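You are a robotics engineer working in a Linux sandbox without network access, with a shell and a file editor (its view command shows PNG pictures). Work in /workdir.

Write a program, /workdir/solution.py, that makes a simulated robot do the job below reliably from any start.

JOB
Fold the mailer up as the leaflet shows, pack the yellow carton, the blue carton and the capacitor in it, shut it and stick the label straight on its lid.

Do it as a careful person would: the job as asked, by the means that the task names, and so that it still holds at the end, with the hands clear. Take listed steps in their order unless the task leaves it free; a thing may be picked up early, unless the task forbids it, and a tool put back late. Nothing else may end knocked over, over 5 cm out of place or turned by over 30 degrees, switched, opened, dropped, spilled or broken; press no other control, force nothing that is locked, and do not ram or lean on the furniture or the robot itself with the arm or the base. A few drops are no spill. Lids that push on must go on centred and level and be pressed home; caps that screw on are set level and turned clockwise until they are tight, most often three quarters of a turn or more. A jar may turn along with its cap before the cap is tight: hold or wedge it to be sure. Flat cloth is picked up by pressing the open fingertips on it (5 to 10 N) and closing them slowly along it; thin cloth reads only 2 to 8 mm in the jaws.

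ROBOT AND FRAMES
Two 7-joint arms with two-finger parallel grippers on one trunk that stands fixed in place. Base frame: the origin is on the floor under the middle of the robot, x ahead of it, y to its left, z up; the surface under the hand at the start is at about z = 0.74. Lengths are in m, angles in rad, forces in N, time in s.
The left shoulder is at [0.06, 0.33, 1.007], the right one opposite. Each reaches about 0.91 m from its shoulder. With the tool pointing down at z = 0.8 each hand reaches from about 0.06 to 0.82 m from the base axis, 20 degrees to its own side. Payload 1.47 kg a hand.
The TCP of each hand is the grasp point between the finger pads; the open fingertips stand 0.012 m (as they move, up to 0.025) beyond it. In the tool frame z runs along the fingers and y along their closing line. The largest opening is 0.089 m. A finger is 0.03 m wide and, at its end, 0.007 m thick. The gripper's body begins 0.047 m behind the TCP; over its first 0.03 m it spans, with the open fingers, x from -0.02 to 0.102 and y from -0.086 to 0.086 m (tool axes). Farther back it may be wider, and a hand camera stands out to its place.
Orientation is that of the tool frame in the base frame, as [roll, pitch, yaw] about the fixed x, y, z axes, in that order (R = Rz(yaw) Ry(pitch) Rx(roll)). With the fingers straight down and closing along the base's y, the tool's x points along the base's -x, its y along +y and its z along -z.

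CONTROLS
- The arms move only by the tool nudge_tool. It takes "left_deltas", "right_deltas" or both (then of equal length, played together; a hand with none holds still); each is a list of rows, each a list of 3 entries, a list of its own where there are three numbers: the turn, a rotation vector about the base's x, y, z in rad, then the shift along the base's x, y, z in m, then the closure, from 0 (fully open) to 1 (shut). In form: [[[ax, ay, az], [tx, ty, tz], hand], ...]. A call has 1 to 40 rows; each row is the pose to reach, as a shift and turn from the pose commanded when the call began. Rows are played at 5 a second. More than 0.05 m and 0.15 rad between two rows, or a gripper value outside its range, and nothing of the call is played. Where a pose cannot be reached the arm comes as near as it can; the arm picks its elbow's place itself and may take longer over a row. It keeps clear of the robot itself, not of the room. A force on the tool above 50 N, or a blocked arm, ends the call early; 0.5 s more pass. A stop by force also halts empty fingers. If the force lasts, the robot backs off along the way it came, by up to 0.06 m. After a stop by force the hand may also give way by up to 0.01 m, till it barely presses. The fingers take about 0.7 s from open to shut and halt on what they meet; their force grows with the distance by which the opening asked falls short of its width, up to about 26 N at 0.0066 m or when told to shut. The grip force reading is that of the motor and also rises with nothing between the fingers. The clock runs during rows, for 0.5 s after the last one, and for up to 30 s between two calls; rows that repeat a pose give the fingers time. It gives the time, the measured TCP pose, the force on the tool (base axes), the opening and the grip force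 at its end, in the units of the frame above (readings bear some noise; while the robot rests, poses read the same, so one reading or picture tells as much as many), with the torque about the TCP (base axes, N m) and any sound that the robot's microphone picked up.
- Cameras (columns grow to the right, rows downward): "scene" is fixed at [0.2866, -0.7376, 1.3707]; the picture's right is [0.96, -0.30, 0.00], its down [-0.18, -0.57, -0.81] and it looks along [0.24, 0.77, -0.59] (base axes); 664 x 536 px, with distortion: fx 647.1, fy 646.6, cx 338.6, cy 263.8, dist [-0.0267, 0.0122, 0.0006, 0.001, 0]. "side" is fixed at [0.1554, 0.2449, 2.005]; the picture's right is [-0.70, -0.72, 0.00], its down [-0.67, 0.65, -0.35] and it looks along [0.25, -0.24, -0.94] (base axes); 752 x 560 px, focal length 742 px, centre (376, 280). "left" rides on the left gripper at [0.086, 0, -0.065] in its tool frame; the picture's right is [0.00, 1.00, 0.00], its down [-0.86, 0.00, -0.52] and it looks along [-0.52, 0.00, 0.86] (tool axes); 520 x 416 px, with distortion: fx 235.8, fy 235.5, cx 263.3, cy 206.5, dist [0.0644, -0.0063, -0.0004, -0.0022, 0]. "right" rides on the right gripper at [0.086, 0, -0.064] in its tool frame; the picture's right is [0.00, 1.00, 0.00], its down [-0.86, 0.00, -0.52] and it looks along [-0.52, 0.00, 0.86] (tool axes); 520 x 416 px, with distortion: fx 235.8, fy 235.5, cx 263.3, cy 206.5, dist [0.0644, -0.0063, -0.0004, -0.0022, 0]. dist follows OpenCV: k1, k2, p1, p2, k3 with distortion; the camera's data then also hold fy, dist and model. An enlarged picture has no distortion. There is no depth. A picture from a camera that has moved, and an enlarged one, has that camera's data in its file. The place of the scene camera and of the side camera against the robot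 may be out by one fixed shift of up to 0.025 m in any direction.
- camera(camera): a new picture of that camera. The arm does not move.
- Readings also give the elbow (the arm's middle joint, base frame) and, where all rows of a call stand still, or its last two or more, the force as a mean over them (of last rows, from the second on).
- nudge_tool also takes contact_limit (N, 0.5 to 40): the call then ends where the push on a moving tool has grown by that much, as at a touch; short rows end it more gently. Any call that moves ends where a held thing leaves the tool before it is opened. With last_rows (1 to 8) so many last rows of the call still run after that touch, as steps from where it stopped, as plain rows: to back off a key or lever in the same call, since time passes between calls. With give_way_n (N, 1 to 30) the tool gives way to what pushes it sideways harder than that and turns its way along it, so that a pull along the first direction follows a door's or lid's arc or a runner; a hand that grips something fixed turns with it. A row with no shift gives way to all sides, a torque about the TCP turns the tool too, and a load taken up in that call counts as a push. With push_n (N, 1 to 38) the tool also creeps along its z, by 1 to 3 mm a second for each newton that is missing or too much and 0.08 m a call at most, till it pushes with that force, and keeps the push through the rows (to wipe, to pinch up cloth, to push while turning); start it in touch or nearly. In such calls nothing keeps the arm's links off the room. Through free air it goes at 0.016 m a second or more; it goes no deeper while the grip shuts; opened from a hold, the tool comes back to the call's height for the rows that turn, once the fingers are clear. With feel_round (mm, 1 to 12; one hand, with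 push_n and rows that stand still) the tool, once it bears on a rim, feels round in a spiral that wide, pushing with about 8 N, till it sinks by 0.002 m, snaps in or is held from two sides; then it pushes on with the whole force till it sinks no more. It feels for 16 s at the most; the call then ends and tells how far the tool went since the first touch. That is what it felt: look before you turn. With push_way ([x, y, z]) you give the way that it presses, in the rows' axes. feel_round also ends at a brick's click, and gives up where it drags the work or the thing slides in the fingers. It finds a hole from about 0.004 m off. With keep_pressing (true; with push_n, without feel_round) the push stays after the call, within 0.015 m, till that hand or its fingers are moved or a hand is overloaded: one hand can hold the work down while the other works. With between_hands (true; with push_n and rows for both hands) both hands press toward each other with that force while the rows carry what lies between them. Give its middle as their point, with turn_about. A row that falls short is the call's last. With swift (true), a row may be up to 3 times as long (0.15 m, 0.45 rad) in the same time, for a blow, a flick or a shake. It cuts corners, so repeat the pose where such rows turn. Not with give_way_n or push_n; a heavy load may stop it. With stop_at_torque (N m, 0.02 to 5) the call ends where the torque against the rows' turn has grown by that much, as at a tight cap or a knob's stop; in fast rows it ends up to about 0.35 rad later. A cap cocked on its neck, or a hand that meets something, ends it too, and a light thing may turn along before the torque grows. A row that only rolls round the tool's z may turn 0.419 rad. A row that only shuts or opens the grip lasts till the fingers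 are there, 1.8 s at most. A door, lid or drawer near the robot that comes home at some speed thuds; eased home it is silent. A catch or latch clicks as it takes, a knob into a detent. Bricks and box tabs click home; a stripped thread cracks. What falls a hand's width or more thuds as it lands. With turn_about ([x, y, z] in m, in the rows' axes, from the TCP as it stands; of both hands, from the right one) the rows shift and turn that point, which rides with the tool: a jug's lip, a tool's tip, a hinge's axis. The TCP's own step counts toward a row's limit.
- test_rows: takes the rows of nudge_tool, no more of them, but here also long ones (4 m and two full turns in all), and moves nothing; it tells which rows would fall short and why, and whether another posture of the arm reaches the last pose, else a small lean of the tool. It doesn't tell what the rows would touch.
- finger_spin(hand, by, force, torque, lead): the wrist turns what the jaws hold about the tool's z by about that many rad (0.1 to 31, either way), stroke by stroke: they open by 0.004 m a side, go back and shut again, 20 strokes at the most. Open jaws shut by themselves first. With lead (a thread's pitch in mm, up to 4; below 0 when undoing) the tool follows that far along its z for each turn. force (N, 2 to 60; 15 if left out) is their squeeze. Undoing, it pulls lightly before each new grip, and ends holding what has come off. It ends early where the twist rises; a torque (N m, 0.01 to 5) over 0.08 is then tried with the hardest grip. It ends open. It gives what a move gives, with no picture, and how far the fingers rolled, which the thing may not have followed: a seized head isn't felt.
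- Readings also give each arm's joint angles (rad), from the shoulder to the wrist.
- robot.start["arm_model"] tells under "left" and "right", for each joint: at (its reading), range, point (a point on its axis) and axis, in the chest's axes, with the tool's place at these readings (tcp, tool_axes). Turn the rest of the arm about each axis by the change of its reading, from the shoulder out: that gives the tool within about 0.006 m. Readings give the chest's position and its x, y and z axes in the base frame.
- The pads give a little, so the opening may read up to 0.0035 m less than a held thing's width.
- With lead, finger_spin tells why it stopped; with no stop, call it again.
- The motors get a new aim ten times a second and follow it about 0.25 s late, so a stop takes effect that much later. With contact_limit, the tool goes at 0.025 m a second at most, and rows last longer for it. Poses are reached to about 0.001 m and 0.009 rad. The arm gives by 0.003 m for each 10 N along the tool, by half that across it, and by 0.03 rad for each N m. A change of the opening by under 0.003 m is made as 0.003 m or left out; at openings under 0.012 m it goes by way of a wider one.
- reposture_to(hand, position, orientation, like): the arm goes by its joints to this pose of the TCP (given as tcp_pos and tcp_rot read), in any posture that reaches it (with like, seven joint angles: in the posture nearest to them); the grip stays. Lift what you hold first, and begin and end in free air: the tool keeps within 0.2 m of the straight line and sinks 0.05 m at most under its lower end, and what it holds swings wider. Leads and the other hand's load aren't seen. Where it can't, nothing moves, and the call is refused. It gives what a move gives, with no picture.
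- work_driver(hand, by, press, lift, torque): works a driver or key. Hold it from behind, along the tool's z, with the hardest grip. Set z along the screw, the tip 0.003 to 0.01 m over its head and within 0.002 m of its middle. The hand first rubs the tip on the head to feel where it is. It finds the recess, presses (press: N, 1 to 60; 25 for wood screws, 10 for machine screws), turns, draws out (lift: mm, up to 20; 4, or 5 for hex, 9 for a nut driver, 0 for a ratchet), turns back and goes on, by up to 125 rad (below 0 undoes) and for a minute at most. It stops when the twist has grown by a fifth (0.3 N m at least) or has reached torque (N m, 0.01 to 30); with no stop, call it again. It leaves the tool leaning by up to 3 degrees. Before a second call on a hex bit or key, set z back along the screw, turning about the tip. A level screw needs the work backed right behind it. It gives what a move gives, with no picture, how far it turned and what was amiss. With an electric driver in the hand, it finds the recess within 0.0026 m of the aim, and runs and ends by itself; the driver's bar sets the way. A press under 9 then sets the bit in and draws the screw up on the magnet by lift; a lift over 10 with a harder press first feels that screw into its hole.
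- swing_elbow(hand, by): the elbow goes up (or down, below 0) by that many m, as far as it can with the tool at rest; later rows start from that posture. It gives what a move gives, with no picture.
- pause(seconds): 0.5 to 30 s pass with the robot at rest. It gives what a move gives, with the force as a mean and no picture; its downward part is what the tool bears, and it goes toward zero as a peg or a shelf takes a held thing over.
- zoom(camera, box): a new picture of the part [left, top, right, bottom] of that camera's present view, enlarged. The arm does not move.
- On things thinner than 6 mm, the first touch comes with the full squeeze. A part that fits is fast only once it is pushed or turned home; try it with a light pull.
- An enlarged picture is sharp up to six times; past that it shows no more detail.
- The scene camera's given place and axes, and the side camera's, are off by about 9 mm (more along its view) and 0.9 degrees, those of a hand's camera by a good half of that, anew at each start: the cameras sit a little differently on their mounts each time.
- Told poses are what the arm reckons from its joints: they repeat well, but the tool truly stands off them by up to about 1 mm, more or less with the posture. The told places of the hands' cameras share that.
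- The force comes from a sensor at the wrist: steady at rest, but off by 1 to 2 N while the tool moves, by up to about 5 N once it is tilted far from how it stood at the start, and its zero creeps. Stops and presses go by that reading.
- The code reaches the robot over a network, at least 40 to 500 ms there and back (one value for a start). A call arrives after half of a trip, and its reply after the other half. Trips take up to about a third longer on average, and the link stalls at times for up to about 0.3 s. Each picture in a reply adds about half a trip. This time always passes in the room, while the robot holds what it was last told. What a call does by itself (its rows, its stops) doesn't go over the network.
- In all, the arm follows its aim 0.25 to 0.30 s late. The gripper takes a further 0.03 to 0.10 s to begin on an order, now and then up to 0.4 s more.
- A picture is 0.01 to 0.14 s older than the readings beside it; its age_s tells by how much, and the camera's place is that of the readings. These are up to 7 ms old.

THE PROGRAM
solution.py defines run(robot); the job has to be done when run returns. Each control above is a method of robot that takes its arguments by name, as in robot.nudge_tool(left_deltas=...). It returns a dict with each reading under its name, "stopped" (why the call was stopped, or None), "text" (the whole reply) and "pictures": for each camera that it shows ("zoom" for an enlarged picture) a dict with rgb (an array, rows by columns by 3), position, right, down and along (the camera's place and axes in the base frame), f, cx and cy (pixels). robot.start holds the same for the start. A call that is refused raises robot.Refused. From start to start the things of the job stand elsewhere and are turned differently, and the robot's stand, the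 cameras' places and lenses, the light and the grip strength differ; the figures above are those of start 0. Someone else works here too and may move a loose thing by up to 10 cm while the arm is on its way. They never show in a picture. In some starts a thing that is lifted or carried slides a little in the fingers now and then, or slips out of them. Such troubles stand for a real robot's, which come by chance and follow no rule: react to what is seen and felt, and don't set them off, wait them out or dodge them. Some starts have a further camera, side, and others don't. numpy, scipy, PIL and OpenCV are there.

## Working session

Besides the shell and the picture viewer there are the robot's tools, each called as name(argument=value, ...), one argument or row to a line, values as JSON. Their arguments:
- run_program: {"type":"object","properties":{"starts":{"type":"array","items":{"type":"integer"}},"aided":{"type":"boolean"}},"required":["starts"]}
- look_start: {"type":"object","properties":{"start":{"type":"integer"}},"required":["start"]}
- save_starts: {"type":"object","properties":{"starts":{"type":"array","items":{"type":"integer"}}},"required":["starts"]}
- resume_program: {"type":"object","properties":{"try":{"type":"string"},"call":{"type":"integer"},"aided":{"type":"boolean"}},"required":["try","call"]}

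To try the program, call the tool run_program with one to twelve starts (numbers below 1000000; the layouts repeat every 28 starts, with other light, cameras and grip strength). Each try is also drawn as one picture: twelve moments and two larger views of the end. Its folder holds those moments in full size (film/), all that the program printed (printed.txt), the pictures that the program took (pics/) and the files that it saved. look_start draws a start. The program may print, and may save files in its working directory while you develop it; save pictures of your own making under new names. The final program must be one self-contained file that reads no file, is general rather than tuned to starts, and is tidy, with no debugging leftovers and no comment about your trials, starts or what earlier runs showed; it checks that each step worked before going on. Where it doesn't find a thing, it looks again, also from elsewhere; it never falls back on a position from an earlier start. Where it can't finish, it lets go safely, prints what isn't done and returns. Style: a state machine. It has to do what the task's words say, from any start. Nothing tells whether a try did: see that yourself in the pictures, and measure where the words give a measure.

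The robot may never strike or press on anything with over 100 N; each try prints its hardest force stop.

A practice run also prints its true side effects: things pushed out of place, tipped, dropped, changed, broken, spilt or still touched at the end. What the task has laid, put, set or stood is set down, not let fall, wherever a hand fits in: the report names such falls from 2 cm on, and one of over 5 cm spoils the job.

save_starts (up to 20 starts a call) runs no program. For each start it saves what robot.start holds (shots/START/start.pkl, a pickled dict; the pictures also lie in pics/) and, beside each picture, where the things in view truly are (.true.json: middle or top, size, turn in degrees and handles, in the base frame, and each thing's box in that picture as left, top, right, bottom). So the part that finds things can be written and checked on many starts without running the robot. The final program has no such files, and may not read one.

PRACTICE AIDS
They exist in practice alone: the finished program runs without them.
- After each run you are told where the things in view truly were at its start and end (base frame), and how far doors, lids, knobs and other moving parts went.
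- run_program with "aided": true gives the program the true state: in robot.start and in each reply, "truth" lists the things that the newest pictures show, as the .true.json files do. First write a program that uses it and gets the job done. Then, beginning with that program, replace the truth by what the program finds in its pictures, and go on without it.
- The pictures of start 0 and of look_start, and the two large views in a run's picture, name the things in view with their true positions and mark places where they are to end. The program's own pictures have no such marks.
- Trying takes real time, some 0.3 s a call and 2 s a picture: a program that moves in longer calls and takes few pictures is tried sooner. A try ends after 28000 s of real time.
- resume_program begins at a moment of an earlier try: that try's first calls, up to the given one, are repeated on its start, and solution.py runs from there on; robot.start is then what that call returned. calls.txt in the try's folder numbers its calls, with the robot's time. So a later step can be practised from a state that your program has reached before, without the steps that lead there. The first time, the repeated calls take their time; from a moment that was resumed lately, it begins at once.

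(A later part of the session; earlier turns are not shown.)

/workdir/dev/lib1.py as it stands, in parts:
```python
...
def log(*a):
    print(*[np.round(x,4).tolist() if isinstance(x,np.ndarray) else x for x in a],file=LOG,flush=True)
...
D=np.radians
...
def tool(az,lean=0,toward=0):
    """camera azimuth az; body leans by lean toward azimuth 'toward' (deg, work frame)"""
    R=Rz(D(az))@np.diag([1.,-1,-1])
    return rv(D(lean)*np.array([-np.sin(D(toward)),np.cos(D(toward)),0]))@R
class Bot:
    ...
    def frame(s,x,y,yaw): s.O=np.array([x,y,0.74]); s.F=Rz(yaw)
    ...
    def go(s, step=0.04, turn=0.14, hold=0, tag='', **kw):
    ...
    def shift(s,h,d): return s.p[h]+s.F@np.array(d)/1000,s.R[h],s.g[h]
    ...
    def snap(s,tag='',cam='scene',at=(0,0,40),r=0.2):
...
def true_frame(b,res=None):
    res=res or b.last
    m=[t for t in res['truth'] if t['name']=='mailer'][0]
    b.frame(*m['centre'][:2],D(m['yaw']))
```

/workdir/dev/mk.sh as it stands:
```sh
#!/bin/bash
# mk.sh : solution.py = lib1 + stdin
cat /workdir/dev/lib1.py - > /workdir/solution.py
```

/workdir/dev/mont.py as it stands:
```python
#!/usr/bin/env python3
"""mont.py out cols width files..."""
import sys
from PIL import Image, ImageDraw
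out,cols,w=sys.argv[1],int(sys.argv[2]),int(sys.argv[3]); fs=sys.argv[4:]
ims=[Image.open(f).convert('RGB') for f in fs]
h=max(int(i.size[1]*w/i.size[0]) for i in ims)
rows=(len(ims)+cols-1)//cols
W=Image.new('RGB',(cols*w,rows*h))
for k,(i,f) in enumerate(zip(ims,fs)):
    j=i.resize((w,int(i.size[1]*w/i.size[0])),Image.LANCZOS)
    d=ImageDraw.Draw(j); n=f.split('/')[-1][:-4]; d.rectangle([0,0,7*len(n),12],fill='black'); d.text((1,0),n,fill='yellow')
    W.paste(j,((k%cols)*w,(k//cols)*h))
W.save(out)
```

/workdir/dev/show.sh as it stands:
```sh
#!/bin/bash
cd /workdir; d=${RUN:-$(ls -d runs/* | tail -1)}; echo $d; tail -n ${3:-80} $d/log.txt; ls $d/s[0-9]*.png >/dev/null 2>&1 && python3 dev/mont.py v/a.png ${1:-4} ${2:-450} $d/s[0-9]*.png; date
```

View /workdir/v/a.png

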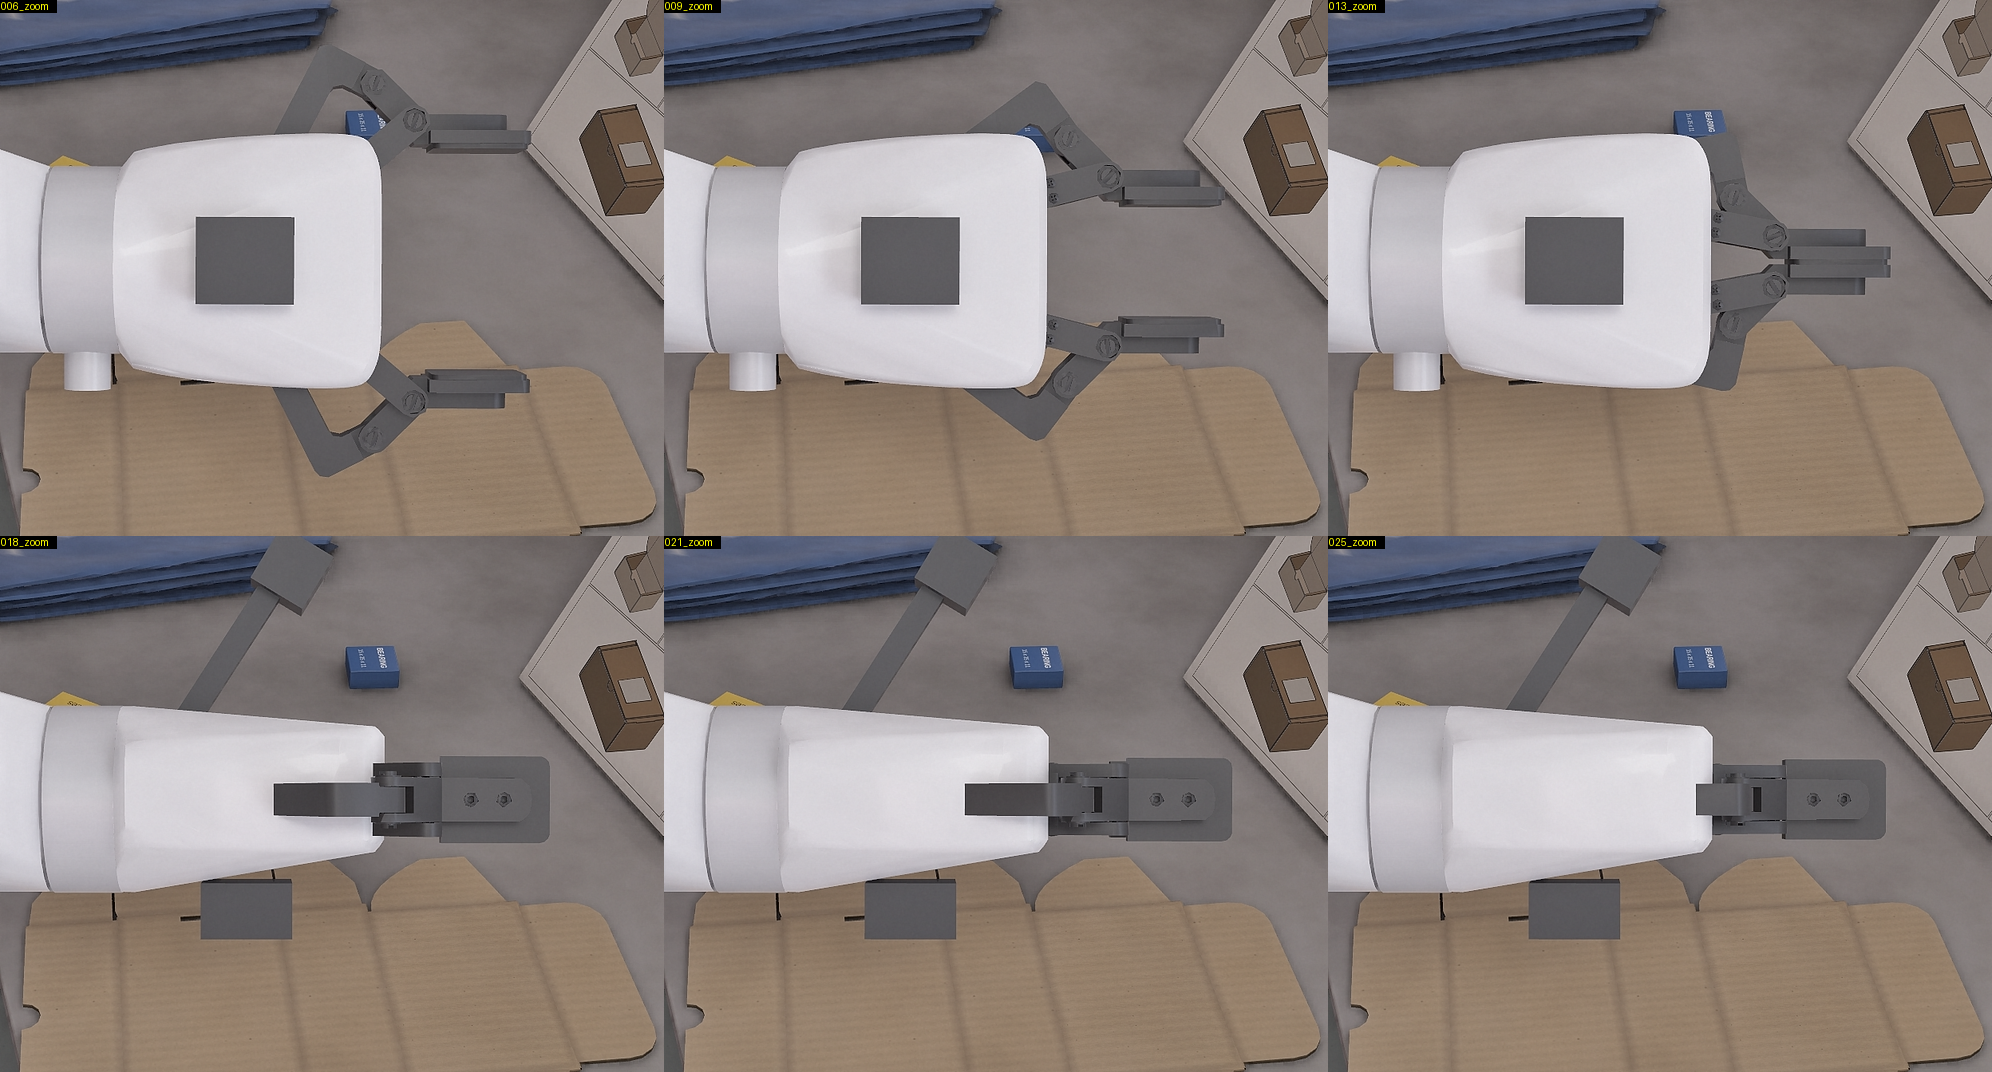

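```bash
cd /workdir; sed -i 's#^cd /workdir; #cd /workdir; rm -f v/a.png; #' dev/show.sh
cat >> dev/lib1.py <<'EOF'
def unwind(b,L=-200,R=200,azl=170,azr=10,v=0):
    P=b.pose
    b.go(left=P((L,v,280),tool(-90),0),right=P((R,v,280),tool(-90),0))
    b.go(left=[P((L,v,280),tool(a),0) for a in np.linspace(-90,azl,13)[1:]],right=[P((R,v,280),tool(a),0) for a in np.linspace(270,azr,13)[1:]],turn=0.41)
    log(b.last['left_joint angles'],b.last['right_joint angles'])
EOF
dev/mk.sh <<'EOF'
def run(robot):
    b=Bot(robot); true_frame(b); P=b.pose
    RL=tool(180,25,180); RR=tool(0)
    unwind(b)
    b.go(left=P((-40,0,30),RL),right=P((40,-125,30),RR),hold=3)
    log(b.last['left_joint angles'],b.last['right_joint angles'])
    b.go(right=P((40,-125,-5),RR),contact_limit=3,tag='touch table')
    b.go(right=b.shift('right',(0,0,0)),hold=3)
    for k in range(4): b.go(right=b.shift('right',(0,0,0.5)),hold=3)
    b.go(left=P((-40,0,-5),RL),contact_limit=12,tag='hold')
    b.go(left=b.shift('left',(0,0,0)),hold=3)
    b.snap('a',at=(0,-60,20),r=0.15); b.snap('a','right')
EOF
```

```text
(no output)
```

run_program(
  starts=[24],
  aided=true,
)

```text
start 24: the program ran to its end; ended at 22 s after 14 calls; force stops 0; side effects: sp box is still touched; picture: runs/007_start24/film.png
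truly, at the start (base frame, m): mailer middle [0.459, -0.003, 0.741], turned -90.0 degrees; yellow carton middle [0.593, 0.233, 0.749], turned 115.0 degrees; mailer inside top [0.463, -0.003, 0.743], turned -90.0 degrees; blue carton middle [0.627, 0.369, 0.748], turned -101.0 degrees; capacitor middle [0.706, 0.151, 0.749], turned 141.0 degrees; label middle [0.548, -0.341, 0.816], turned -77.0 degrees; mailer left inner wall middle [0.457, 0.177, 0.741], turned to -0.0 degrees (shut 90.0, open 0.0); mailer left wall top middle [0.458, 0.145, 0.741], turned to -0.0 degrees (shut 90.0, open 0.0); mailer left outer wall middle [0.458, 0.112, 0.741], turned to -0.0 degrees (shut 90.0, open 0.0); mailer right front ear middle [0.38, -0.109, 0.741], turned to -0.0 degrees (shut 90.0, open 0.0); mailer left front ear middle [0.378, 0.101, 0.741], turned to -0.0 degrees (shut 90.0, open 0.0); mailer right outer wall middle [0.459, -0.119, 0.741], turned to -0.0 degrees (shut 90.0, open 0.0); mailer front wall middle [0.378, -0.004, 0.741], turned to -0.0 degrees (shut 90.0, open 0.0); mailer right wall top middle [0.459, -0.152, 0.741], turned to -0.0 degrees (shut 90.0, open 0.0); mailer left back ear middle [0.537, 0.102, 0.741], turned to 0.0 degrees (shut 90.0, open 0.0); mailer right inner wall middle [0.46, -0.184, 0.741], turned to -0.0 degrees (shut 90.0, open 0.0)
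truly, at the end (base frame, m): mailer middle [0.459, -0.003, 0.741], turned -90.0 degrees; yellow carton middle [0.593, 0.233, 0.749], turned 115.0 degrees; mailer inside top [0.463, -0.003, 0.743], turned -90.0 degrees; blue carton middle [0.627, 0.369, 0.748], turned -101.0 degrees; capacitor middle [0.706, 0.151, 0.749], turned 141.0 degrees; label middle [0.548, -0.341, 0.816], turned -77.0 degrees; mailer front wall middle [0.378, -0.004, 0.742], turned to 0.0 degrees (shut 90.0, open 0.0); mailer left outer wall middle [0.458, 0.112, 0.742], turned to 0.0 degrees (shut 90.0, open 0.0); mailer right front ear middle [0.38, -0.109, 0.742], turned to -0.0 degrees (shut 90.0, open 0.0); mailer back wall middle [0.54, -0.003, 0.741], turned to 0.0 degrees (shut 90.0, open 0.0); mailer left back ear middle [0.538, 0.102, 0.742], turned to 0.0 degrees (shut 90.0, open 0.0); mailer left front ear middle [0.379, 0.101, 0.742], turned to 0.0 degrees (shut 90.0, open 0.0); mailer left wall top middle [0.458, 0.145, 0.742], turned to -0.0 degrees (shut 90.0, open 0.0); mailer left inner wall middle [0.458, 0.177, 0.742], turned to -0.0 degrees (shut 90.0, open 0.0); mailer right outer wall middle [0.46, -0.119, 0.742], turned to 0.0 degrees (shut 90.0, open 0.0); mailer right wall top middle [0.46, -0.152, 0.742], turned to -0.0 degrees (shut 90.0, open 0.0)
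truly, parts that move: mailer left inner wall turns from 90 (shut) to 0 (open) degrees: -0 at the start, -0 to -0 on the way, -0 at the end; mailer left wall top turns from 90 (shut) to 0 (open) degrees: -0 at the start, -0 to -0 on the way, -0 at the end; mailer left outer wall turns from 90 (shut) to 0 (open) degrees: -0 at the start, -0 to -0 on the way, 0 at the end; mailer right front ear turns from 90 (shut) to 0 (open) degrees: -0 at the start, -0 to -0 on the way, -0 at the end; mailer left front ear turns from 90 (shut) to 0 (open) degrees: -0 at the start, -0 to -0 on the way, 0 at the end; mailer right outer wall turns from 90 (shut) to 0 (open) degrees: -0 at the start, -0 to -0 on the way, 0 at the end; mailer front wall turns from 90 (shut) to 0 (open) degrees: -0 at the start, -0 to -0 on the way, 0 at the end; mailer right wall top turns from 90 (shut) to 0 (open) degrees: -0 at the start, -0 to -0 on the way, -0 at the end
```

```bash
cd /workdir; dev/show.sh 2 600; cat $(ls -d runs/* | tail -1)/calls.txt | tail -3
```

```text
runs/007_start24
 t 1.4 l [-200.3, -0.2, 279.9] [-0.2, 0.0, -0.2] r [200.5, -0.3, 280.3] [0.2, -0.0, 0.2]  
 t 4.6 l [-200.3, -0.5, 280.0] [-0.1, -0.1, 0.0] r [199.4, -0.2, 280.4] [-0.3, 0.1, -0.1]  
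[0.215, -0.201, 0.096, 2.066, 0.023, 1.272, 1.703] [0.337, -0.206, -0.026, 2.072, -0.003, 1.272, 1.712]
 t 7.5 l [-40.2, -0.2, 29.7] [0.6, -0.2, -0.4] r [39.6, -125.1, 29.9] [-0.5, 0.2, -0.4]  
[0.344, 0.288, 0.201, 2.313, 0.799, 0.443, 1.389] [0.517, 0.089, 0.288, 2.515, -0.045, 0.539, 2.41]
touch table t 9.6 l [-40.2, -0.2, 29.8] [0.5, -0.5, -0.3] r [40.0, -125.7, -5.1] [0.1, -0.1, 0.1]  
 t 11.1 l [-40.2, -0.2, 29.8] [0.5, -0.5, -0.3] r [40.0, -125.8, -5.0] [0.0, -0.1, 0.1]  
 t 12.6 l [-40.2, -0.2, 29.8] [0.5, -0.5, -0.3] r [40.3, -124.9, -3.9] [-0.1, -0.1, 0.0]  
 t 14.1 l [-40.2, -0.2, 29.8] [0.5, -0.5, -0.3] r [40.3, -124.9, -4.0] [-0.2, -0.1, 0.0]  
 t 15.6 l [-40.2, -0.2, 29.8] [0.5, -0.5, -0.3] r [40.3, -125.0, -4.0] [-0.2, -0.1, 0.0]  
 t 17.1 l [-40.2, -0.2, 29.8] [0.5, -0.5, -0.3] r [40.2, -124.9, -2.9] [-0.1, -0.1, 0.0]  
hold t 19.3 l [-40.0, 0.3, 9.6] [0.1, -0.7, 0.5] r [40.2, -124.9, -2.9] [-0.4, -0.1, -0.1] stopped in row 1 (left hand): the force on the tool changed by as much as was asked; the commanded pose now lies on the row's line, as far along as the tool got 
 t 20.8 l [-39.8, 0.2, 9.6] [0.3, -0.5, 0.0] r [40.2, -124.9, -2.9] [-0.1, -0.1, -0.0]  
   TRUTH a M[0. 0. 1.] y-90 t0
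   TRUTH a M[0. 0. 1.] y-90 t0
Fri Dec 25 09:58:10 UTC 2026
12 20.9 s camera
13 21.2 s zoom
14 21.7 s camera
```

View /workdir/v/a.png

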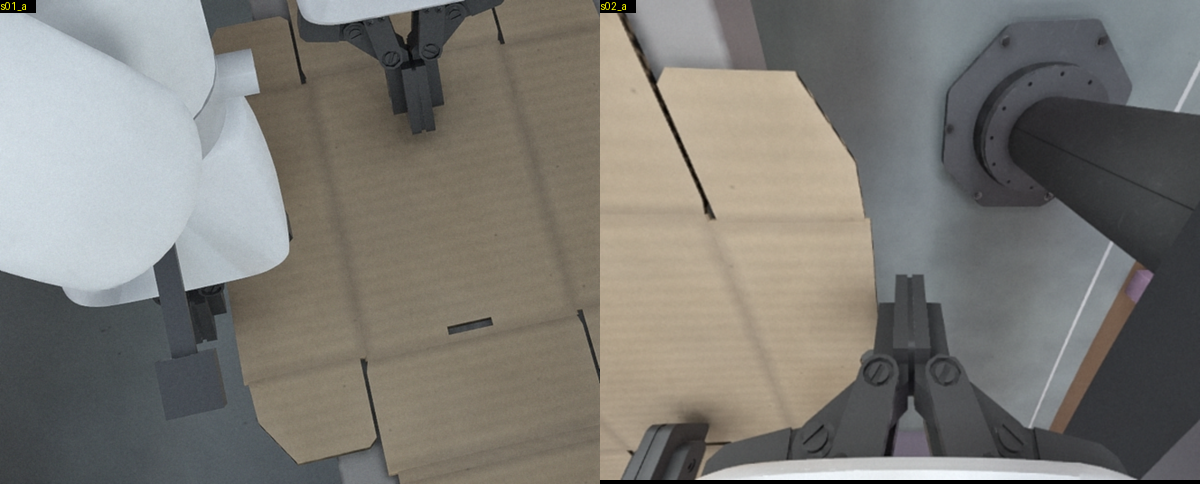

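```bash
cd /workdir; cat >> dev/lib1.py <<'EOF'
def resume(robot,x,y,yaw):
    b=Bot(robot); b.frame(x,y,D(yaw)); return b
def arc(h0,r,a0,a1,n,dirn):
    """points at radius r about hinge h0 (uvz), opening direction dirn (unit uv), angle from flat"""
    d=np.array([dirn[0],dirn[1],0.])
    return [np.array(h0)+r*(np.cos(D(a))*d+np.sin(D(a))*np.array([0,0,1.])) for a in np.linspace(a0,a1,n)]
EOF
dev/mk.sh <<'EOF'
def run(robot):
    b=resume(robot,0.459,-0.003,-90); P=b.pose
    RR=tool(0)
    b.go(left=b.shift('left',(0,0,-3)),hold=3,tag='press')
    # under the overhang, lift
    b.go(right=[P((40,-125,-15),RR),P((40,-121,-15),RR)],hold=2)
    b.go(right=[P((40,-116,-3),RR)],hold=2,tag='edge')
    pts=arc((40,-51.6-6.5,-2),57,0,45,6,(0,-1))
    b.go(right=[P(p,RR) for p in pts],hold=3,tag='45')
    b.snap('45',at=(0,-60,20),r=0.15); b.snap('45','right')
    def release(v,z,tag):
        b.go(right=P((40,v,z),RR),hold=3,step=0.01,tag=tag+' in')
        b.snap(tag,at=(0,-60,20),r=0.15)
        b.go(right=P((40,-125,25),RR),hold=3,tag=tag+' out')
        b.snap(tag+'out',at=(0,-60,20),r=0.15)
    release(-62,40,'90')
    robot.pause(seconds=10); b.snap('later',at=(0,-60,20),r=0.15)
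    b.go(right=P((40,-80,35),RR))
    release(-35,40,'120')
    b.go(right=P((40,-80,35),RR))
    b.go(right=P((40,-35,40),RR))
    release(-5,25,'150')
    robot.pause(seconds=20); b.snap('later',at=(0,-60,20),r=0.15)
EOF
```

```text
(no output)
```

resume_program(
  try="007_start24",
  call=14,
  aided=true,
)

```text
start 24: the program ran to its end; ended at 80 s after 26 calls; force stops 0; side effects: sp box is still touched; picture: runs/008_start24/film.png
truly, at the start (base frame, m): mailer middle [0.459, -0.003, 0.741], turned -90.0 degrees; yellow carton middle [0.593, 0.233, 0.749], turned 115.0 degrees; mailer inside top [0.463, -0.003, 0.743], turned -90.0 degrees; blue carton middle [0.627, 0.369, 0.748], turned -101.0 degrees; capacitor middle [0.706, 0.151, 0.749], turned 141.0 degrees; label middle [0.548, -0.341, 0.816], turned -77.0 degrees; mailer left inner wall middle [0.457, 0.177, 0.741], turned to -0.0 degrees (shut 90.0, open 0.0); mailer left wall top middle [0.458, 0.145, 0.741], turned to -0.0 degrees (shut 90.0, open 0.0); mailer left outer wall middle [0.458, 0.112, 0.741], turned to -0.0 degrees (shut 90.0, open 0.0); mailer right front ear middle [0.38, -0.109, 0.741], turned to -0.0 degrees (shut 90.0, open 0.0); mailer left front ear middle [0.378, 0.101, 0.741], turned to -0.0 degrees (shut 90.0, open 0.0); mailer right outer wall middle [0.459, -0.119, 0.741], turned to -0.0 degrees (shut 90.0, open 0.0); mailer front wall middle [0.378, -0.004, 0.741], turned to -0.0 degrees (shut 90.0, open 0.0); mailer right wall top middle [0.459, -0.152, 0.741], turned to -0.0 degrees (shut 90.0, open 0.0); mailer left back ear middle [0.537, 0.102, 0.741], turned to 0.0 degrees (shut 90.0, open 0.0); mailer right inner wall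 middle [0.46, -0.184, 0.741], turned to -0.0 degrees (shut 90.0, open 0.0)
truly, at the end (base frame, m): mailer middle [0.464, -0.003, 0.741], turned -87.0 degrees; yellow carton middle [0.593, 0.233, 0.749], turned 115.0 degrees; mailer inside top [0.468, -0.003, 0.743], turned -87.0 degrees; blue carton middle [0.627, 0.369, 0.748], turned -101.0 degrees; capacitor middle [0.706, 0.151, 0.749], turned 141.0 degrees; label middle [0.548, -0.341, 0.816], turned -77.0 degrees; mailer left outer wall middle [0.458, 0.112, 0.742], turned to 0.0 degrees (shut 90.0, open 0.0); mailer front wall middle [0.383, -0.007, 0.742], turned to 1.1 degrees (shut 90.0, open 0.0); mailer left front ear middle [0.379, 0.098, 0.742], turned to 0.0 degrees (shut 90.0, open 0.0); mailer right front ear middle [0.39, -0.112, 0.742], turned to 0.0 degrees (shut 90.0, open 0.0); mailer back wall middle [0.545, 0.001, 0.741], turned to 0.0 degrees (shut 90.0, open 0.0); mailer left back ear middle [0.538, 0.106, 0.742], turned to 0.0 degrees (shut 90.0, open 0.0); mailer left wall top middle [0.456, 0.145, 0.742], turned to -0.0 degrees (shut 90.0, open 0.0); mailer left inner wall middle [0.455, 0.177, 0.742], turned to -0.0 degrees (shut 90.0, open 0.0); mailer right outer wall middle [0.47, -0.118, 0.742], turned to 0.0 degrees (shut 90.0, open 0.0); mailer left lid wing middle [0.62, 0.101, 0.742], turned to 0.0 degrees (shut 90.0, open 0.0)
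truly, parts that move: mailer left inner wall turns from 90 (shut) to 0 (open) degrees: -0 at the start, -0 to -0 on the way, -0 at the end; mailer left wall top turns from 90 (shut) to 0 (open) degrees: -0 at the start, -0 to -0 on the way, -0 at the end; mailer left outer wall turns from 90 (shut) to 0 (open) degrees: -0 at the start, -0 to -0 on the way, 0 at the end; mailer right front ear turns from 90 (shut) to 0 (open) degrees: -0 at the start, -0 to -0 on the way, 0 at the end; mailer left front ear turns from 90 (shut) to 0 (open) degrees: -0 at the start, -0 to -0 on the way, 0 at the end; mailer right outer wall turns from 90 (shut) to 0 (open) degrees: -0 at the start, -0 to -0 on the way, 0 at the end; mailer front wall turns from 90 (shut) to 0 (open) degrees: -0 at the start, -0 to 1.1 on the way, 1.1 at the end; mailer right wall top turns from 90 (shut) to 0 (open) degrees: -0 at the start, -0 to -0 on the way, -0 at the end
```

```bash
cd /workdir; dev/show.sh 4 400
```

```text
runs/008_start24
press t 23.3 l [-39.7, 0.2, 9.4] [-0.8, -2.8, 5.6] r [40.1, -124.9, -3.0] [-0.1, -0.1, -0.1]  
 t 24.8 l [-39.8, 1.1, 9.5] [-0.0, -1.0, 5.1] r [40.4, -121.6, -14.8] [-0.2, -1.1, 0.0]  
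edge t 26.1 l [-40.1, 1.5, 9.5] [-0.1, 0.2, 5.3] r [40.2, -115.7, -2.9] [0.2, -0.4, 0.0]  
45 t 28.6 l [-40.1, 1.5, 9.5] [-0.0, 0.3, 5.3] r [40.1, -98.0, 38.5] [0.0, 0.1, -0.0]  
   TRUTH 45 M[0. 5. 1.] y-87 t0; front wall=1
   TRUTH 45 M[0. 5. 1.] y-87 t0; front wall=1
90 in t 31.9 l [-40.1, 1.5, 9.5] [0.0, 0.2, 5.3] r [40.3, -61.9, 40.1] [-0.0, 0.1, 0.0]  
   TRUTH 90 M[0. 5. 1.] y-87 t0; front wall=1
90 out t 34.1 l [-40.1, 1.5, 9.5] [0.0, 0.3, 5.2] r [40.1, -125.2, 25.5] [-0.0, -0.2, -0.0]  
   TRUTH 90out M[0. 5. 1.] y-87 t0; front wall=1
   TRUTH later M[0. 5. 1.] y-87 t0; front wall=1
 t 46.9 l [-40.0, 1.4, 9.5] [0.0, 0.1, 5.7] r [40.5, -79.6, 35.0] [-0.1, 0.2, 0.0]  
120 in t 49.2 l [-40.0, 1.4, 9.5] [0.1, 0.1, 5.4] r [40.0, -35.2, 39.8] [-0.1, -0.0, 0.0]  
   TRUTH 120 M[0. 5. 1.] y-87 t0; front wall=1
120 out t 51.5 l [-40.0, 1.4, 9.5] [0.1, 0.2, 5.3] r [40.3, -125.2, 25.1] [-0.2, -0.3, 0.0]  
   TRUTH 120out M[0. 5. 1.] y-87 t0; front wall=1
 t 53.1 l [-40.0, 1.4, 9.5] [0.1, -0.1, 5.8] r [40.7, -79.8, 34.9] [-0.3, -0.2, 0.0]  
 t 54.2 l [-40.0, 1.4, 9.5] [-0.1, -0.1, 5.5] r [40.6, -35.4, 39.8] [-0.3, -0.1, -0.1]  
150 in t 56.3 l [-40.0, 1.4, 9.5] [0.1, 0.0, 5.3] r [40.5, -5.0, 24.9] [-0.1, 0.1, 0.0]  
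   TRUTH 150 M[0. 5. 1.] y-87 t0; front wall=1
150 out t 58.6 l [-40.0, 1.4, 9.5] [0.1, 0.1, 5.2] r [40.4, -125.0, 25.4] [-0.1, -0.4, -0.0]  
   TRUTH 150out M[0. 5. 1.] y-87 t0; front wall=1
   TRUTH later M[0. 5. 1.] y-87 t0; front wall=1
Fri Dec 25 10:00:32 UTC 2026
```

View /workdir/v/a.png

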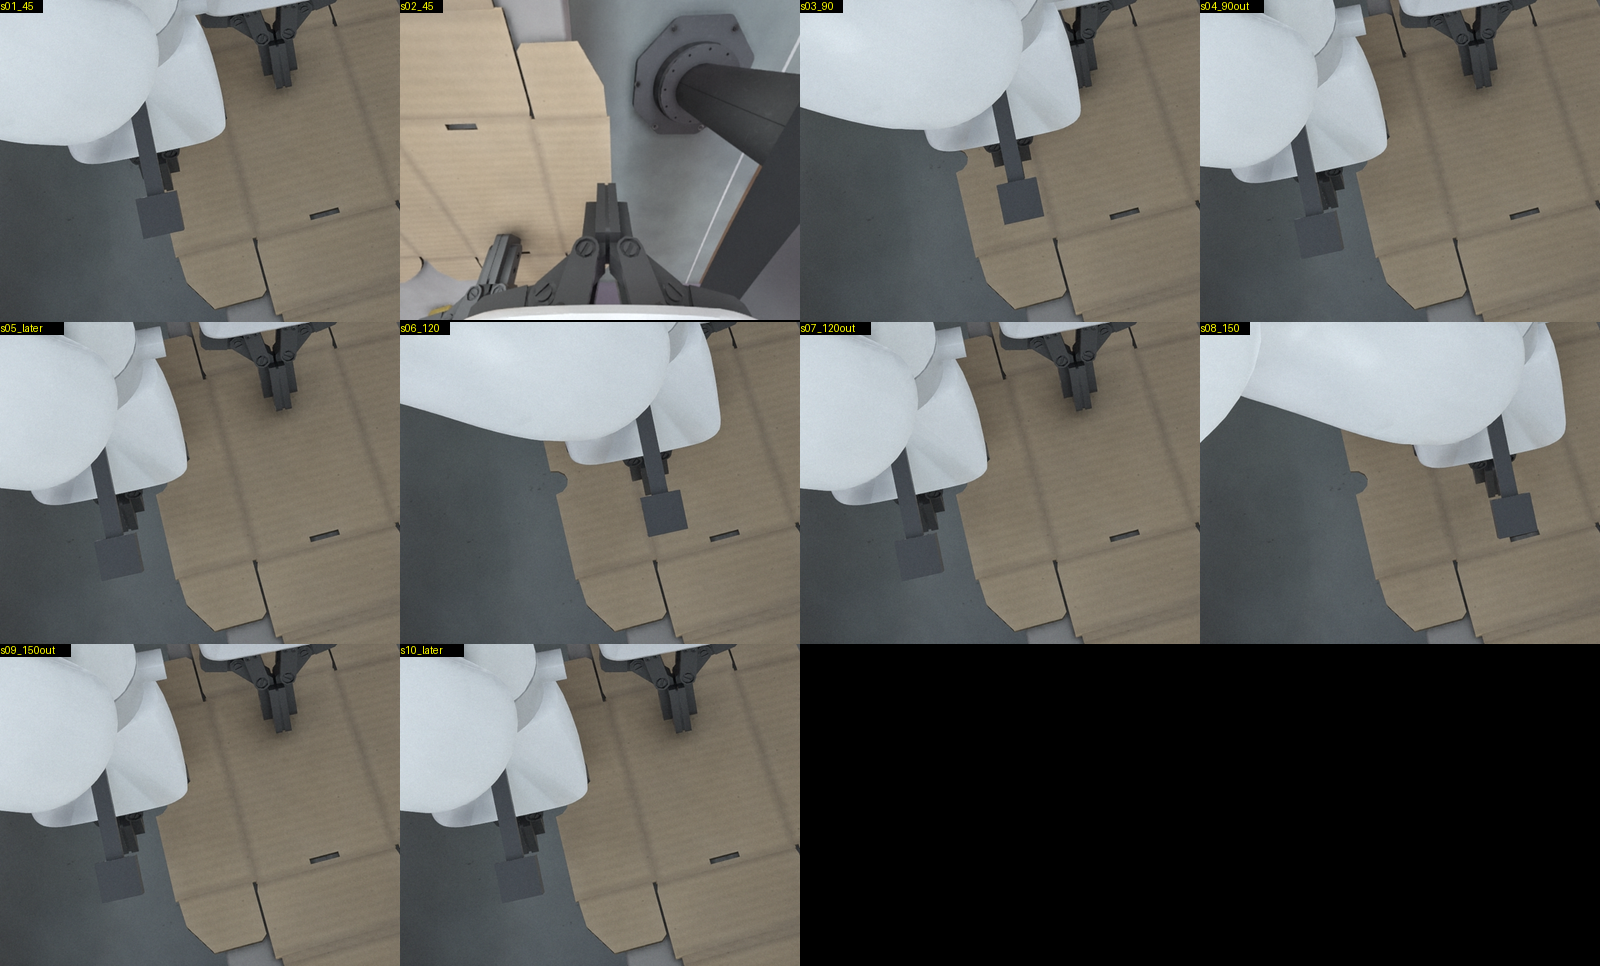

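```bash
cd /workdir; dev/mk.sh <<'EOF'
def run(robot):
    b=resume(robot,0.459,-0.003,-90); P=b.pose
    RL=tool(180,20,180)
    b.go(left=P((-30,0,30),RL,0.2),right=P((150,-60,60),tool(45),0),hold=3)
    b.go(left=P((-30,0,-5),RL,0.2),contact_limit=5,tag='touch')
    b.go(left=b.shift('left',(0,0,-7)),hold=3,tag='press')
    RR=tool(90,8,0); off=(0,-44.4,0)
    if (RR@off)[0]<0: off=(0,44.4,0)
    b.go(right=P((216,0,20),RR,0,off),hold=2)
    b.go(right=P((216,25,-5),RR,0,off),contact_limit=3,tag='touch table')
    b.go(right=b.shift('right',(0,0,0)),hold=2)
    b.snap('a',at=(150,0,20),r=0.12); b.snap('a','right')
    b.go(right=b.shift('right',(-20,0,0)),contact_limit=4,tag='edge')
    b.go(right=b.shift('right',(-2,0,0)),hold=3)
    for k,d in enumerate([(-0.5,0,3),(-0.7,0,4),(-1.5,0,8),(-3,0,10),(-6,0,15)]):
        b.go(right=b.shift('right',d),hold=3,step=0.003)
        b.snap('l%d'%k,at=(150,0,20),r=0.12)
EOF
```

```text
(no output)
```

resume_program(
  try="007_start24",
  call=14,
  aided=true,
)

```text
start 24: the program ran to its end; ended at 50 s after 21 calls; force stops 0; side effects: sp box is still touched; picture: runs/009_start24/film.png
truly, at the start (base frame, m): mailer middle [0.459, -0.003, 0.741], turned -90.0 degrees; yellow carton middle [0.593, 0.233, 0.749], turned 115.0 degrees; mailer inside top [0.463, -0.003, 0.743], turned -90.0 degrees; blue carton middle [0.627, 0.369, 0.748], turned -101.0 degrees; capacitor middle [0.706, 0.151, 0.749], turned 141.0 degrees; label middle [0.548, -0.341, 0.816], turned -77.0 degrees; mailer left inner wall middle [0.457, 0.177, 0.741], turned to -0.0 degrees (shut 90.0, open 0.0); mailer left wall top middle [0.458, 0.145, 0.741], turned to -0.0 degrees (shut 90.0, open 0.0);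 mailer left outer wall middle [0.458, 0.112, 0.741], turned to -0.0 degrees (shut 90.0, open 0.0); mailer right front ear middle [0.38, -0.109, 0.741], turned to -0.0 degrees (shut 90.0, open 0.0); mailer left front ear middle [0.378, 0.101, 0.741], turned to -0.0 degrees (shut 90.0, open 0.0); mailer right outer wall middle [0.459, -0.119, 0.741], turned to -0.0 degrees (shut 90.0, open 0.0); mailer front wall middle [0.378, -0.004, 0.741], turned to -0.0 degrees (shut 90.0, open 0.0); mailer right wall top middle [0.459, -0.152, 0.741], turned to -0.0 degrees (shut 90.0, open 0.0); mailer left back ear middle [0.537, 0.102, 0.741], turned to 0.0 degrees (shut 90.0, open 0.0); mailer right inner wall middle [0.46, -0.184, 0.741], turned to -0.0 degrees (shut 90.0, open 0.0)
truly, at the end (base frame, m): mailer middle [0.473, 0.0, 0.741], turned -87.0 degrees; yellow carton middle [0.593, 0.233, 0.749], turned 115.0 degrees; mailer inside top [0.477, 0.0, 0.743], turned -87.0 degrees; blue carton middle [0.627, 0.369, 0.748], turned -101.0 degrees; capacitor middle [0.706, 0.151, 0.749], turned 141.0 degrees; label middle [0.548, -0.341, 0.816], turned -77.0 degrees; mailer right wall top middle [0.48, -0.149, 0.742], turned to 0.0 degrees (shut 90.0, open 0.0); mailer right inner wall middle [0.482, -0.181, 0.742], turned to 0.0 degrees (shut 90.0, open 0.0); mailer right outer wall middle [0.479, -0.116, 0.742], turned to 0.0 degrees (shut 90.0, open 0.0); mailer front wall middle [0.393, -0.004, 0.742], turned to 0.1 degrees (shut 90.0, open 0.0); mailer left outer wall middle [0.468, 0.115, 0.742], turned to 0.0 degrees (shut 90.0, open 0.0); mailer left front ear middle [0.389, 0.101, 0.742], turned to 0.0 degrees (shut 90.0, open 0.0); mailer back wall middle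 [0.554, 0.003, 0.741], turned to 0.0 degrees (shut 90.0, open 0.0); mailer right front ear middle [0.399, -0.109, 0.742], turned to 0.1 degrees (shut 90.0, open 0.0); mailer right back ear middle [0.558, -0.101, 0.742], turned to 0.0 degrees (shut 90.0, open 0.0); mailer left back ear middle [0.548, 0.108, 0.742], turned to 0.0 degrees (shut 90.0, open 0.0)
truly, parts that move: mailer left inner wall turns from 90 (shut) to 0 (open) degrees: -0 at the start, -0 to -0 on the way, -0 at the end; mailer left wall top turns from 90 (shut) to 0 (open) degrees: -0 at the start, -0 to -0 on the way, -0 at the end; mailer left outer wall turns from 90 (shut) to 0 (open) degrees: -0 at the start, -0 to -0 on the way, 0 at the end; mailer right front ear turns from 90 (shut) to 0 (open) degrees: -0 at the start, -0 to 0.1 on the way, 0.1 at the end; mailer left front ear turns from 90 (shut) to 0 (open) degrees: -0 at the start, -0 to -0 on the way, 0 at the end; mailer right outer wall turns from 90 (shut) to 0 (open) degrees: -0 at the start, -0.1 to -0 on the way, 0 at the end; mailer front wall turns from 90 (shut) to 0 (open) degrees: -0 at the start, -0.5 to 0.1 on the way, 0.1 at the end; mailer right wall top turns from 90 (shut) to 0 (open) degrees: -0 at the start, -0 to -0 on the way, 0 at the end
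```

```bash
cd /workdir; dev/show.sh 4 400
```

```text
runs/009_start24
 t 24.3 l [-30.4, -0.7, 29.7] [0.4, -0.6, -0.4] r [150.2, -60.0, 60.3] [0.1, 0.1, -0.0]  
touch t 26.2 l [-30.5, -0.4, 8.6] [-0.0, -0.5, 0.4] r [150.2, -60.1, 60.2] [-0.2, 0.1, -0.3] stopped in row 1 (left hand): the force on the tool changed by as much as was asked; the commanded pose now lies on the row's line, as far along as the tool got 
press t 27.7 l [-30.3, 0.4, 8.2] [-2.0, -3.3, 12.6] r [150.2, -60.3, 60.3] [-0.1, 0.1, -0.2]  
 t 30.0 l [-30.3, 0.5, 8.2] [-1.8, -3.1, 12.6] r [172.1, -0.4, 26.7] [-0.1, 0.3, 0.0]  
touch table t 32.2 l [-30.3, 0.1, 8.4] [-0.7, -1.5, 2.9] r [172.8, 19.4, 7.1] [0.1, 0.1, 0.8] stopped in row 1 (right hand): the force on the tool changed by as much as was asked; the commanded pose now lies on the row's line, as far along as the tool got 
 t 33.5 l [-30.2, 0.1, 8.4] [-0.6, -1.1, 2.5] r [172.3, 19.5, 7.2] [0.2, 0.2, 0.3]  
   TRUTH a M[ 3. 14.  1.] y-87 t0
   TRUTH a M[ 3. 14.  1.] y-87 t0
edge t 35.8 l [-30.3, 0.2, 8.6] [-0.1, -0.7, 0.9] r [169.9, 19.7, 7.2] [-0.3, -0.1, -0.1] stopped in row 1 (right hand): the force on the tool changed by as much as was asked; the commanded pose now lies on the row's line, as far along as the tool got 
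 t 37.3 l [-30.3, 0.4, 8.7] [0.4, -0.7, 0.2] r [168.2, 19.3, 7.1] [-0.1, 0.1, 0.0]  
 t 39.0 l [-30.3, 0.5, 8.6] [0.3, -0.4, 0.0] r [168.5, 19.2, 9.4] [-0.2, 0.0, 0.0]  
   TRUTH l0 M[-3. 14.  1.] y-87 t0
 t 41.2 l [-30.3, 0.5, 8.6] [0.4, -0.4, 0.0] r [167.5, 19.4, 13.9] [0.0, 0.1, -0.0]  
   TRUTH l1 M[-3. 14.  1.] y-87 t0
 t 43.6 l [-30.3, 0.5, 8.6] [0.4, -0.5, 0.1] r [165.2, 19.8, 21.9] [-0.1, -0.0, -0.0]  
   TRUTH l2 M[-3. 14.  1.] y-87 t0
 t 46.2 l [-30.3, 0.5, 8.6] [0.4, -0.4, 0.0] r [162.7, 19.5, 31.7] [0.0, -0.1, 0.0]  
   TRUTH l3 M[-3. 14.  1.] y-87 t0
 t 49.2 l [-30.3, 0.4, 8.7] [0.4, -0.6, 0.1] r [156.8, 20.1, 46.5] [-0.1, 0.0, 0.0]  
   TRUTH l4 M[-3. 14.  1.] y-87 t0
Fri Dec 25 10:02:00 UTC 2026
```

View /workdir/v/a.png

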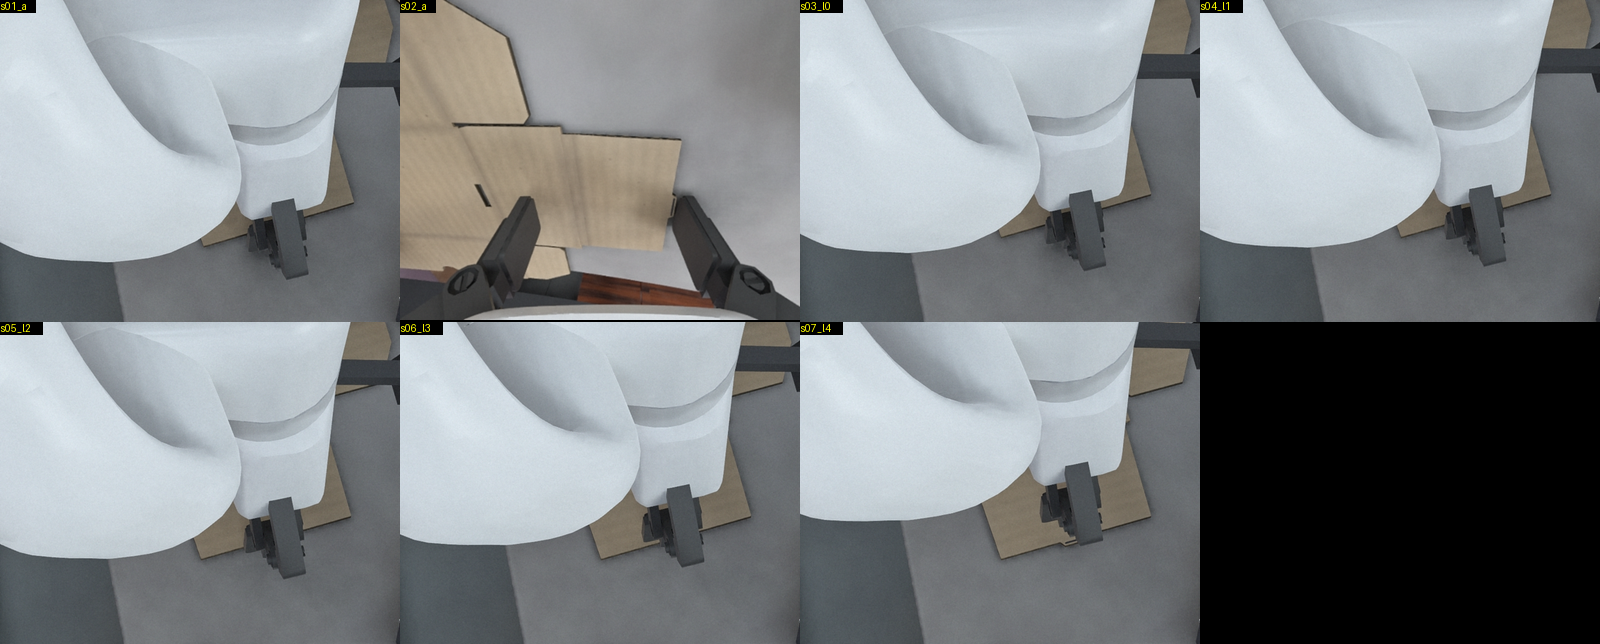

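```bash
cd /workdir
cat >> dev/lib1.py <<'EOF'
def hold(b,h,n=15,tag='hold'):
    return b.go(**{h:b.shift(h,(0,0,0))},hold=5,push_n=n,push_way=[0,0,-1],keep_pressing=True,tag=tag)
EOF
dev/mk.sh <<'EOF'
def run(robot):
    b=resume(robot,0.459,-0.003,-90); P=b.pose
    RL=tool(180,20,180)
    RR=tool(90,8,0); off=(0,-44.4,0)
    if (RR@off)[0]<0: off=(0,44.4,0)
    b.go(left=P((-30,0,30),RL,0.2),right=P((216,28,20),RR,0,off),hold=2)
    b.go(left=P((-30,0,-5),RL,0.2),contact_limit=3,tag='touch')
    hold(b,'left')
    b.go(right=P((216,28,-5),RR,0,off),contact_limit=3,tag='touch table')
    b.go(right=b.shift('right',(0,0,0)),hold=2)
    b.snap('a','right')
    b.go(right=b.shift('right',(-20,0,0)),contact_limit=4,tag='edge')
    b.go(right=b.shift('right',(-2,0,0)),hold=3)
    for k,d in enumerate([(-0.5,0,3),(-0.7,0,4),(-1.5,0,8),(-3,0,10),(-6,0,15)]):
        b.go(right=b.shift('right',d),hold=3,step=0.003)
        b.snap('l%d'%k,'right')
    b.snap('e','side',at=(150,0,20),r=0.15)
    b.snap('e','scene',at=(150,0,20),r=0.15)
EOF
```

```text
(no output)
```

resume_program(
  try="007_start24",
  call=2,
  aided=true,
)

```text
start 24: the program ran to its end; ended at 31 s after 22 calls; force stops 0; side effects: sp box is still touched; sp box right inner is still touched; picture: runs/010_start24/film.png
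truly, at the start (base frame, m): mailer middle [0.459, -0.003, 0.741], turned -90.0 degrees; yellow carton middle [0.593, 0.233, 0.749], turned 115.0 degrees; mailer inside top [0.463, -0.003, 0.743], turned -90.0 degrees; blue carton middle [0.627, 0.369, 0.748], turned -101.0 degrees; capacitor middle [0.706, 0.151, 0.749], turned 141.0 degrees; label middle [0.548, -0.341, 0.816], turned -77.0 degrees; mailer left inner wall middle [0.457, 0.177, 0.741], turned to -0.0 degrees (shut 90.0, open 0.0); mailer left wall top middle [0.458, 0.145, 0.741], turned to -0.0 degrees (shut 90.0, open 0.0); mailer left outer wall middle [0.458, 0.112, 0.741], turned to -0.0 degrees (shut 90.0, open 0.0); mailer right front ear middle [0.38, -0.109, 0.741], turned to -0.0 degrees (shut 90.0, open 0.0); mailer left front ear middle [0.378, 0.101, 0.741], turned to -0.0 degrees (shut 90.0, open 0.0); mailer right outer wall middle [0.459, -0.119, 0.741], turned to -0.0 degrees (shut 90.0, open 0.0); mailer front wall middle [0.378, -0.004, 0.741], turned to -0.0 degrees (shut 90.0, open 0.0); mailer right wall top middle [0.459, -0.152, 0.741], turned to -0.0 degrees (shut 90.0, open 0.0); mailer left back ear middle [0.537, 0.102, 0.741], turned to 0.0 degrees (shut 90.0, open 0.0); mailer right inner wall middle [0.46, -0.184, 0.741], turned to -0.0 degrees (shut 90.0, open 0.0)
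truly, at the end (base frame, m): mailer middle [0.459, -0.003, 0.741], turned -89.0 degrees; yellow carton middle [0.593, 0.233, 0.749], turned 115.0 degrees; mailer inside top [0.463, -0.003, 0.743], turned -89.0 degrees; blue carton middle [0.627, 0.369, 0.748], turned -101.0 degrees; capacitor middle [0.706, 0.151, 0.749], turned 141.0 degrees; label middle [0.548, -0.341, 0.816], turned -77.0 degrees; mailer right inner wall middle [0.461, -0.178, 0.766], turned to 13.5 degrees (shut 90.0, open 0.0); mailer right wall top middle [0.46, -0.151, 0.749], turned to 14.0 degrees (shut 90.0, open 0.0); mailer right outer wall middle [0.46, -0.118, 0.745], turned to 6.0 degrees (shut 90.0, open 0.0); mailer left outer wall middle [0.458, 0.112, 0.741], turned to 0.0 degrees (shut 90.0, open 0.0); mailer back wall middle [0.54, -0.002, 0.741], turned to 0.0 degrees (shut 90.0, open 0.0); mailer right back ear middle [0.54, -0.107, 0.742], turned to -0.0 degrees (shut 90.0, open 0.0); mailer front wall middle [0.378, -0.004, 0.742], turned to 0.0 degrees (shut 90.0, open 0.0); mailer left back ear middle [0.538, 0.103, 0.741], turned to 0.0 degrees (shut 90.0, open 0.0); mailer left front ear middle [0.379, 0.101, 0.742], turned to 0.0 degrees (shut 90.0, open 0.0); mailer left wall top middle [0.458, 0.145, 0.742], turned to -0.0 degrees (shut 90.0, open 0.0)
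truly, parts that move: mailer left inner wall turns from 90 (shut) to 0 (open) degrees: -0 at the start, -0 to -0 on the way, -0 at the end; mailer left wall top turns from 90 (shut) to 0 (open) degrees: -0 at the start, -0 to -0 on the way, -0 at the end; mailer left outer wall turns from 90 (shut) to 0 (open) degrees: -0 at the start, -0 to -0 on the way, 0 at the end; mailer right front ear turns from 90 (shut) to 0 (open) degrees: -0 at the start, -0 to -0 on the way, -0 at the end; mailer left front ear turns from 90 (shut) to 0 (open) degrees: -0 at the start, -0 to -0 on the way, 0 at the end; mailer right outer wall turns from 90 (shut) to 0 (open) degrees: -0 at the start, -0 to 6 on the way, 6 at the end; mailer front wall turns from 90 (shut) to 0 (open) degrees: -0 at the start, -0 to -0 on the way, 0 at the end; mailer right wall top turns from 90 (shut) to 0 (open) degrees: -0 at the start, -0 to 14 on the way, 14 at the end
```

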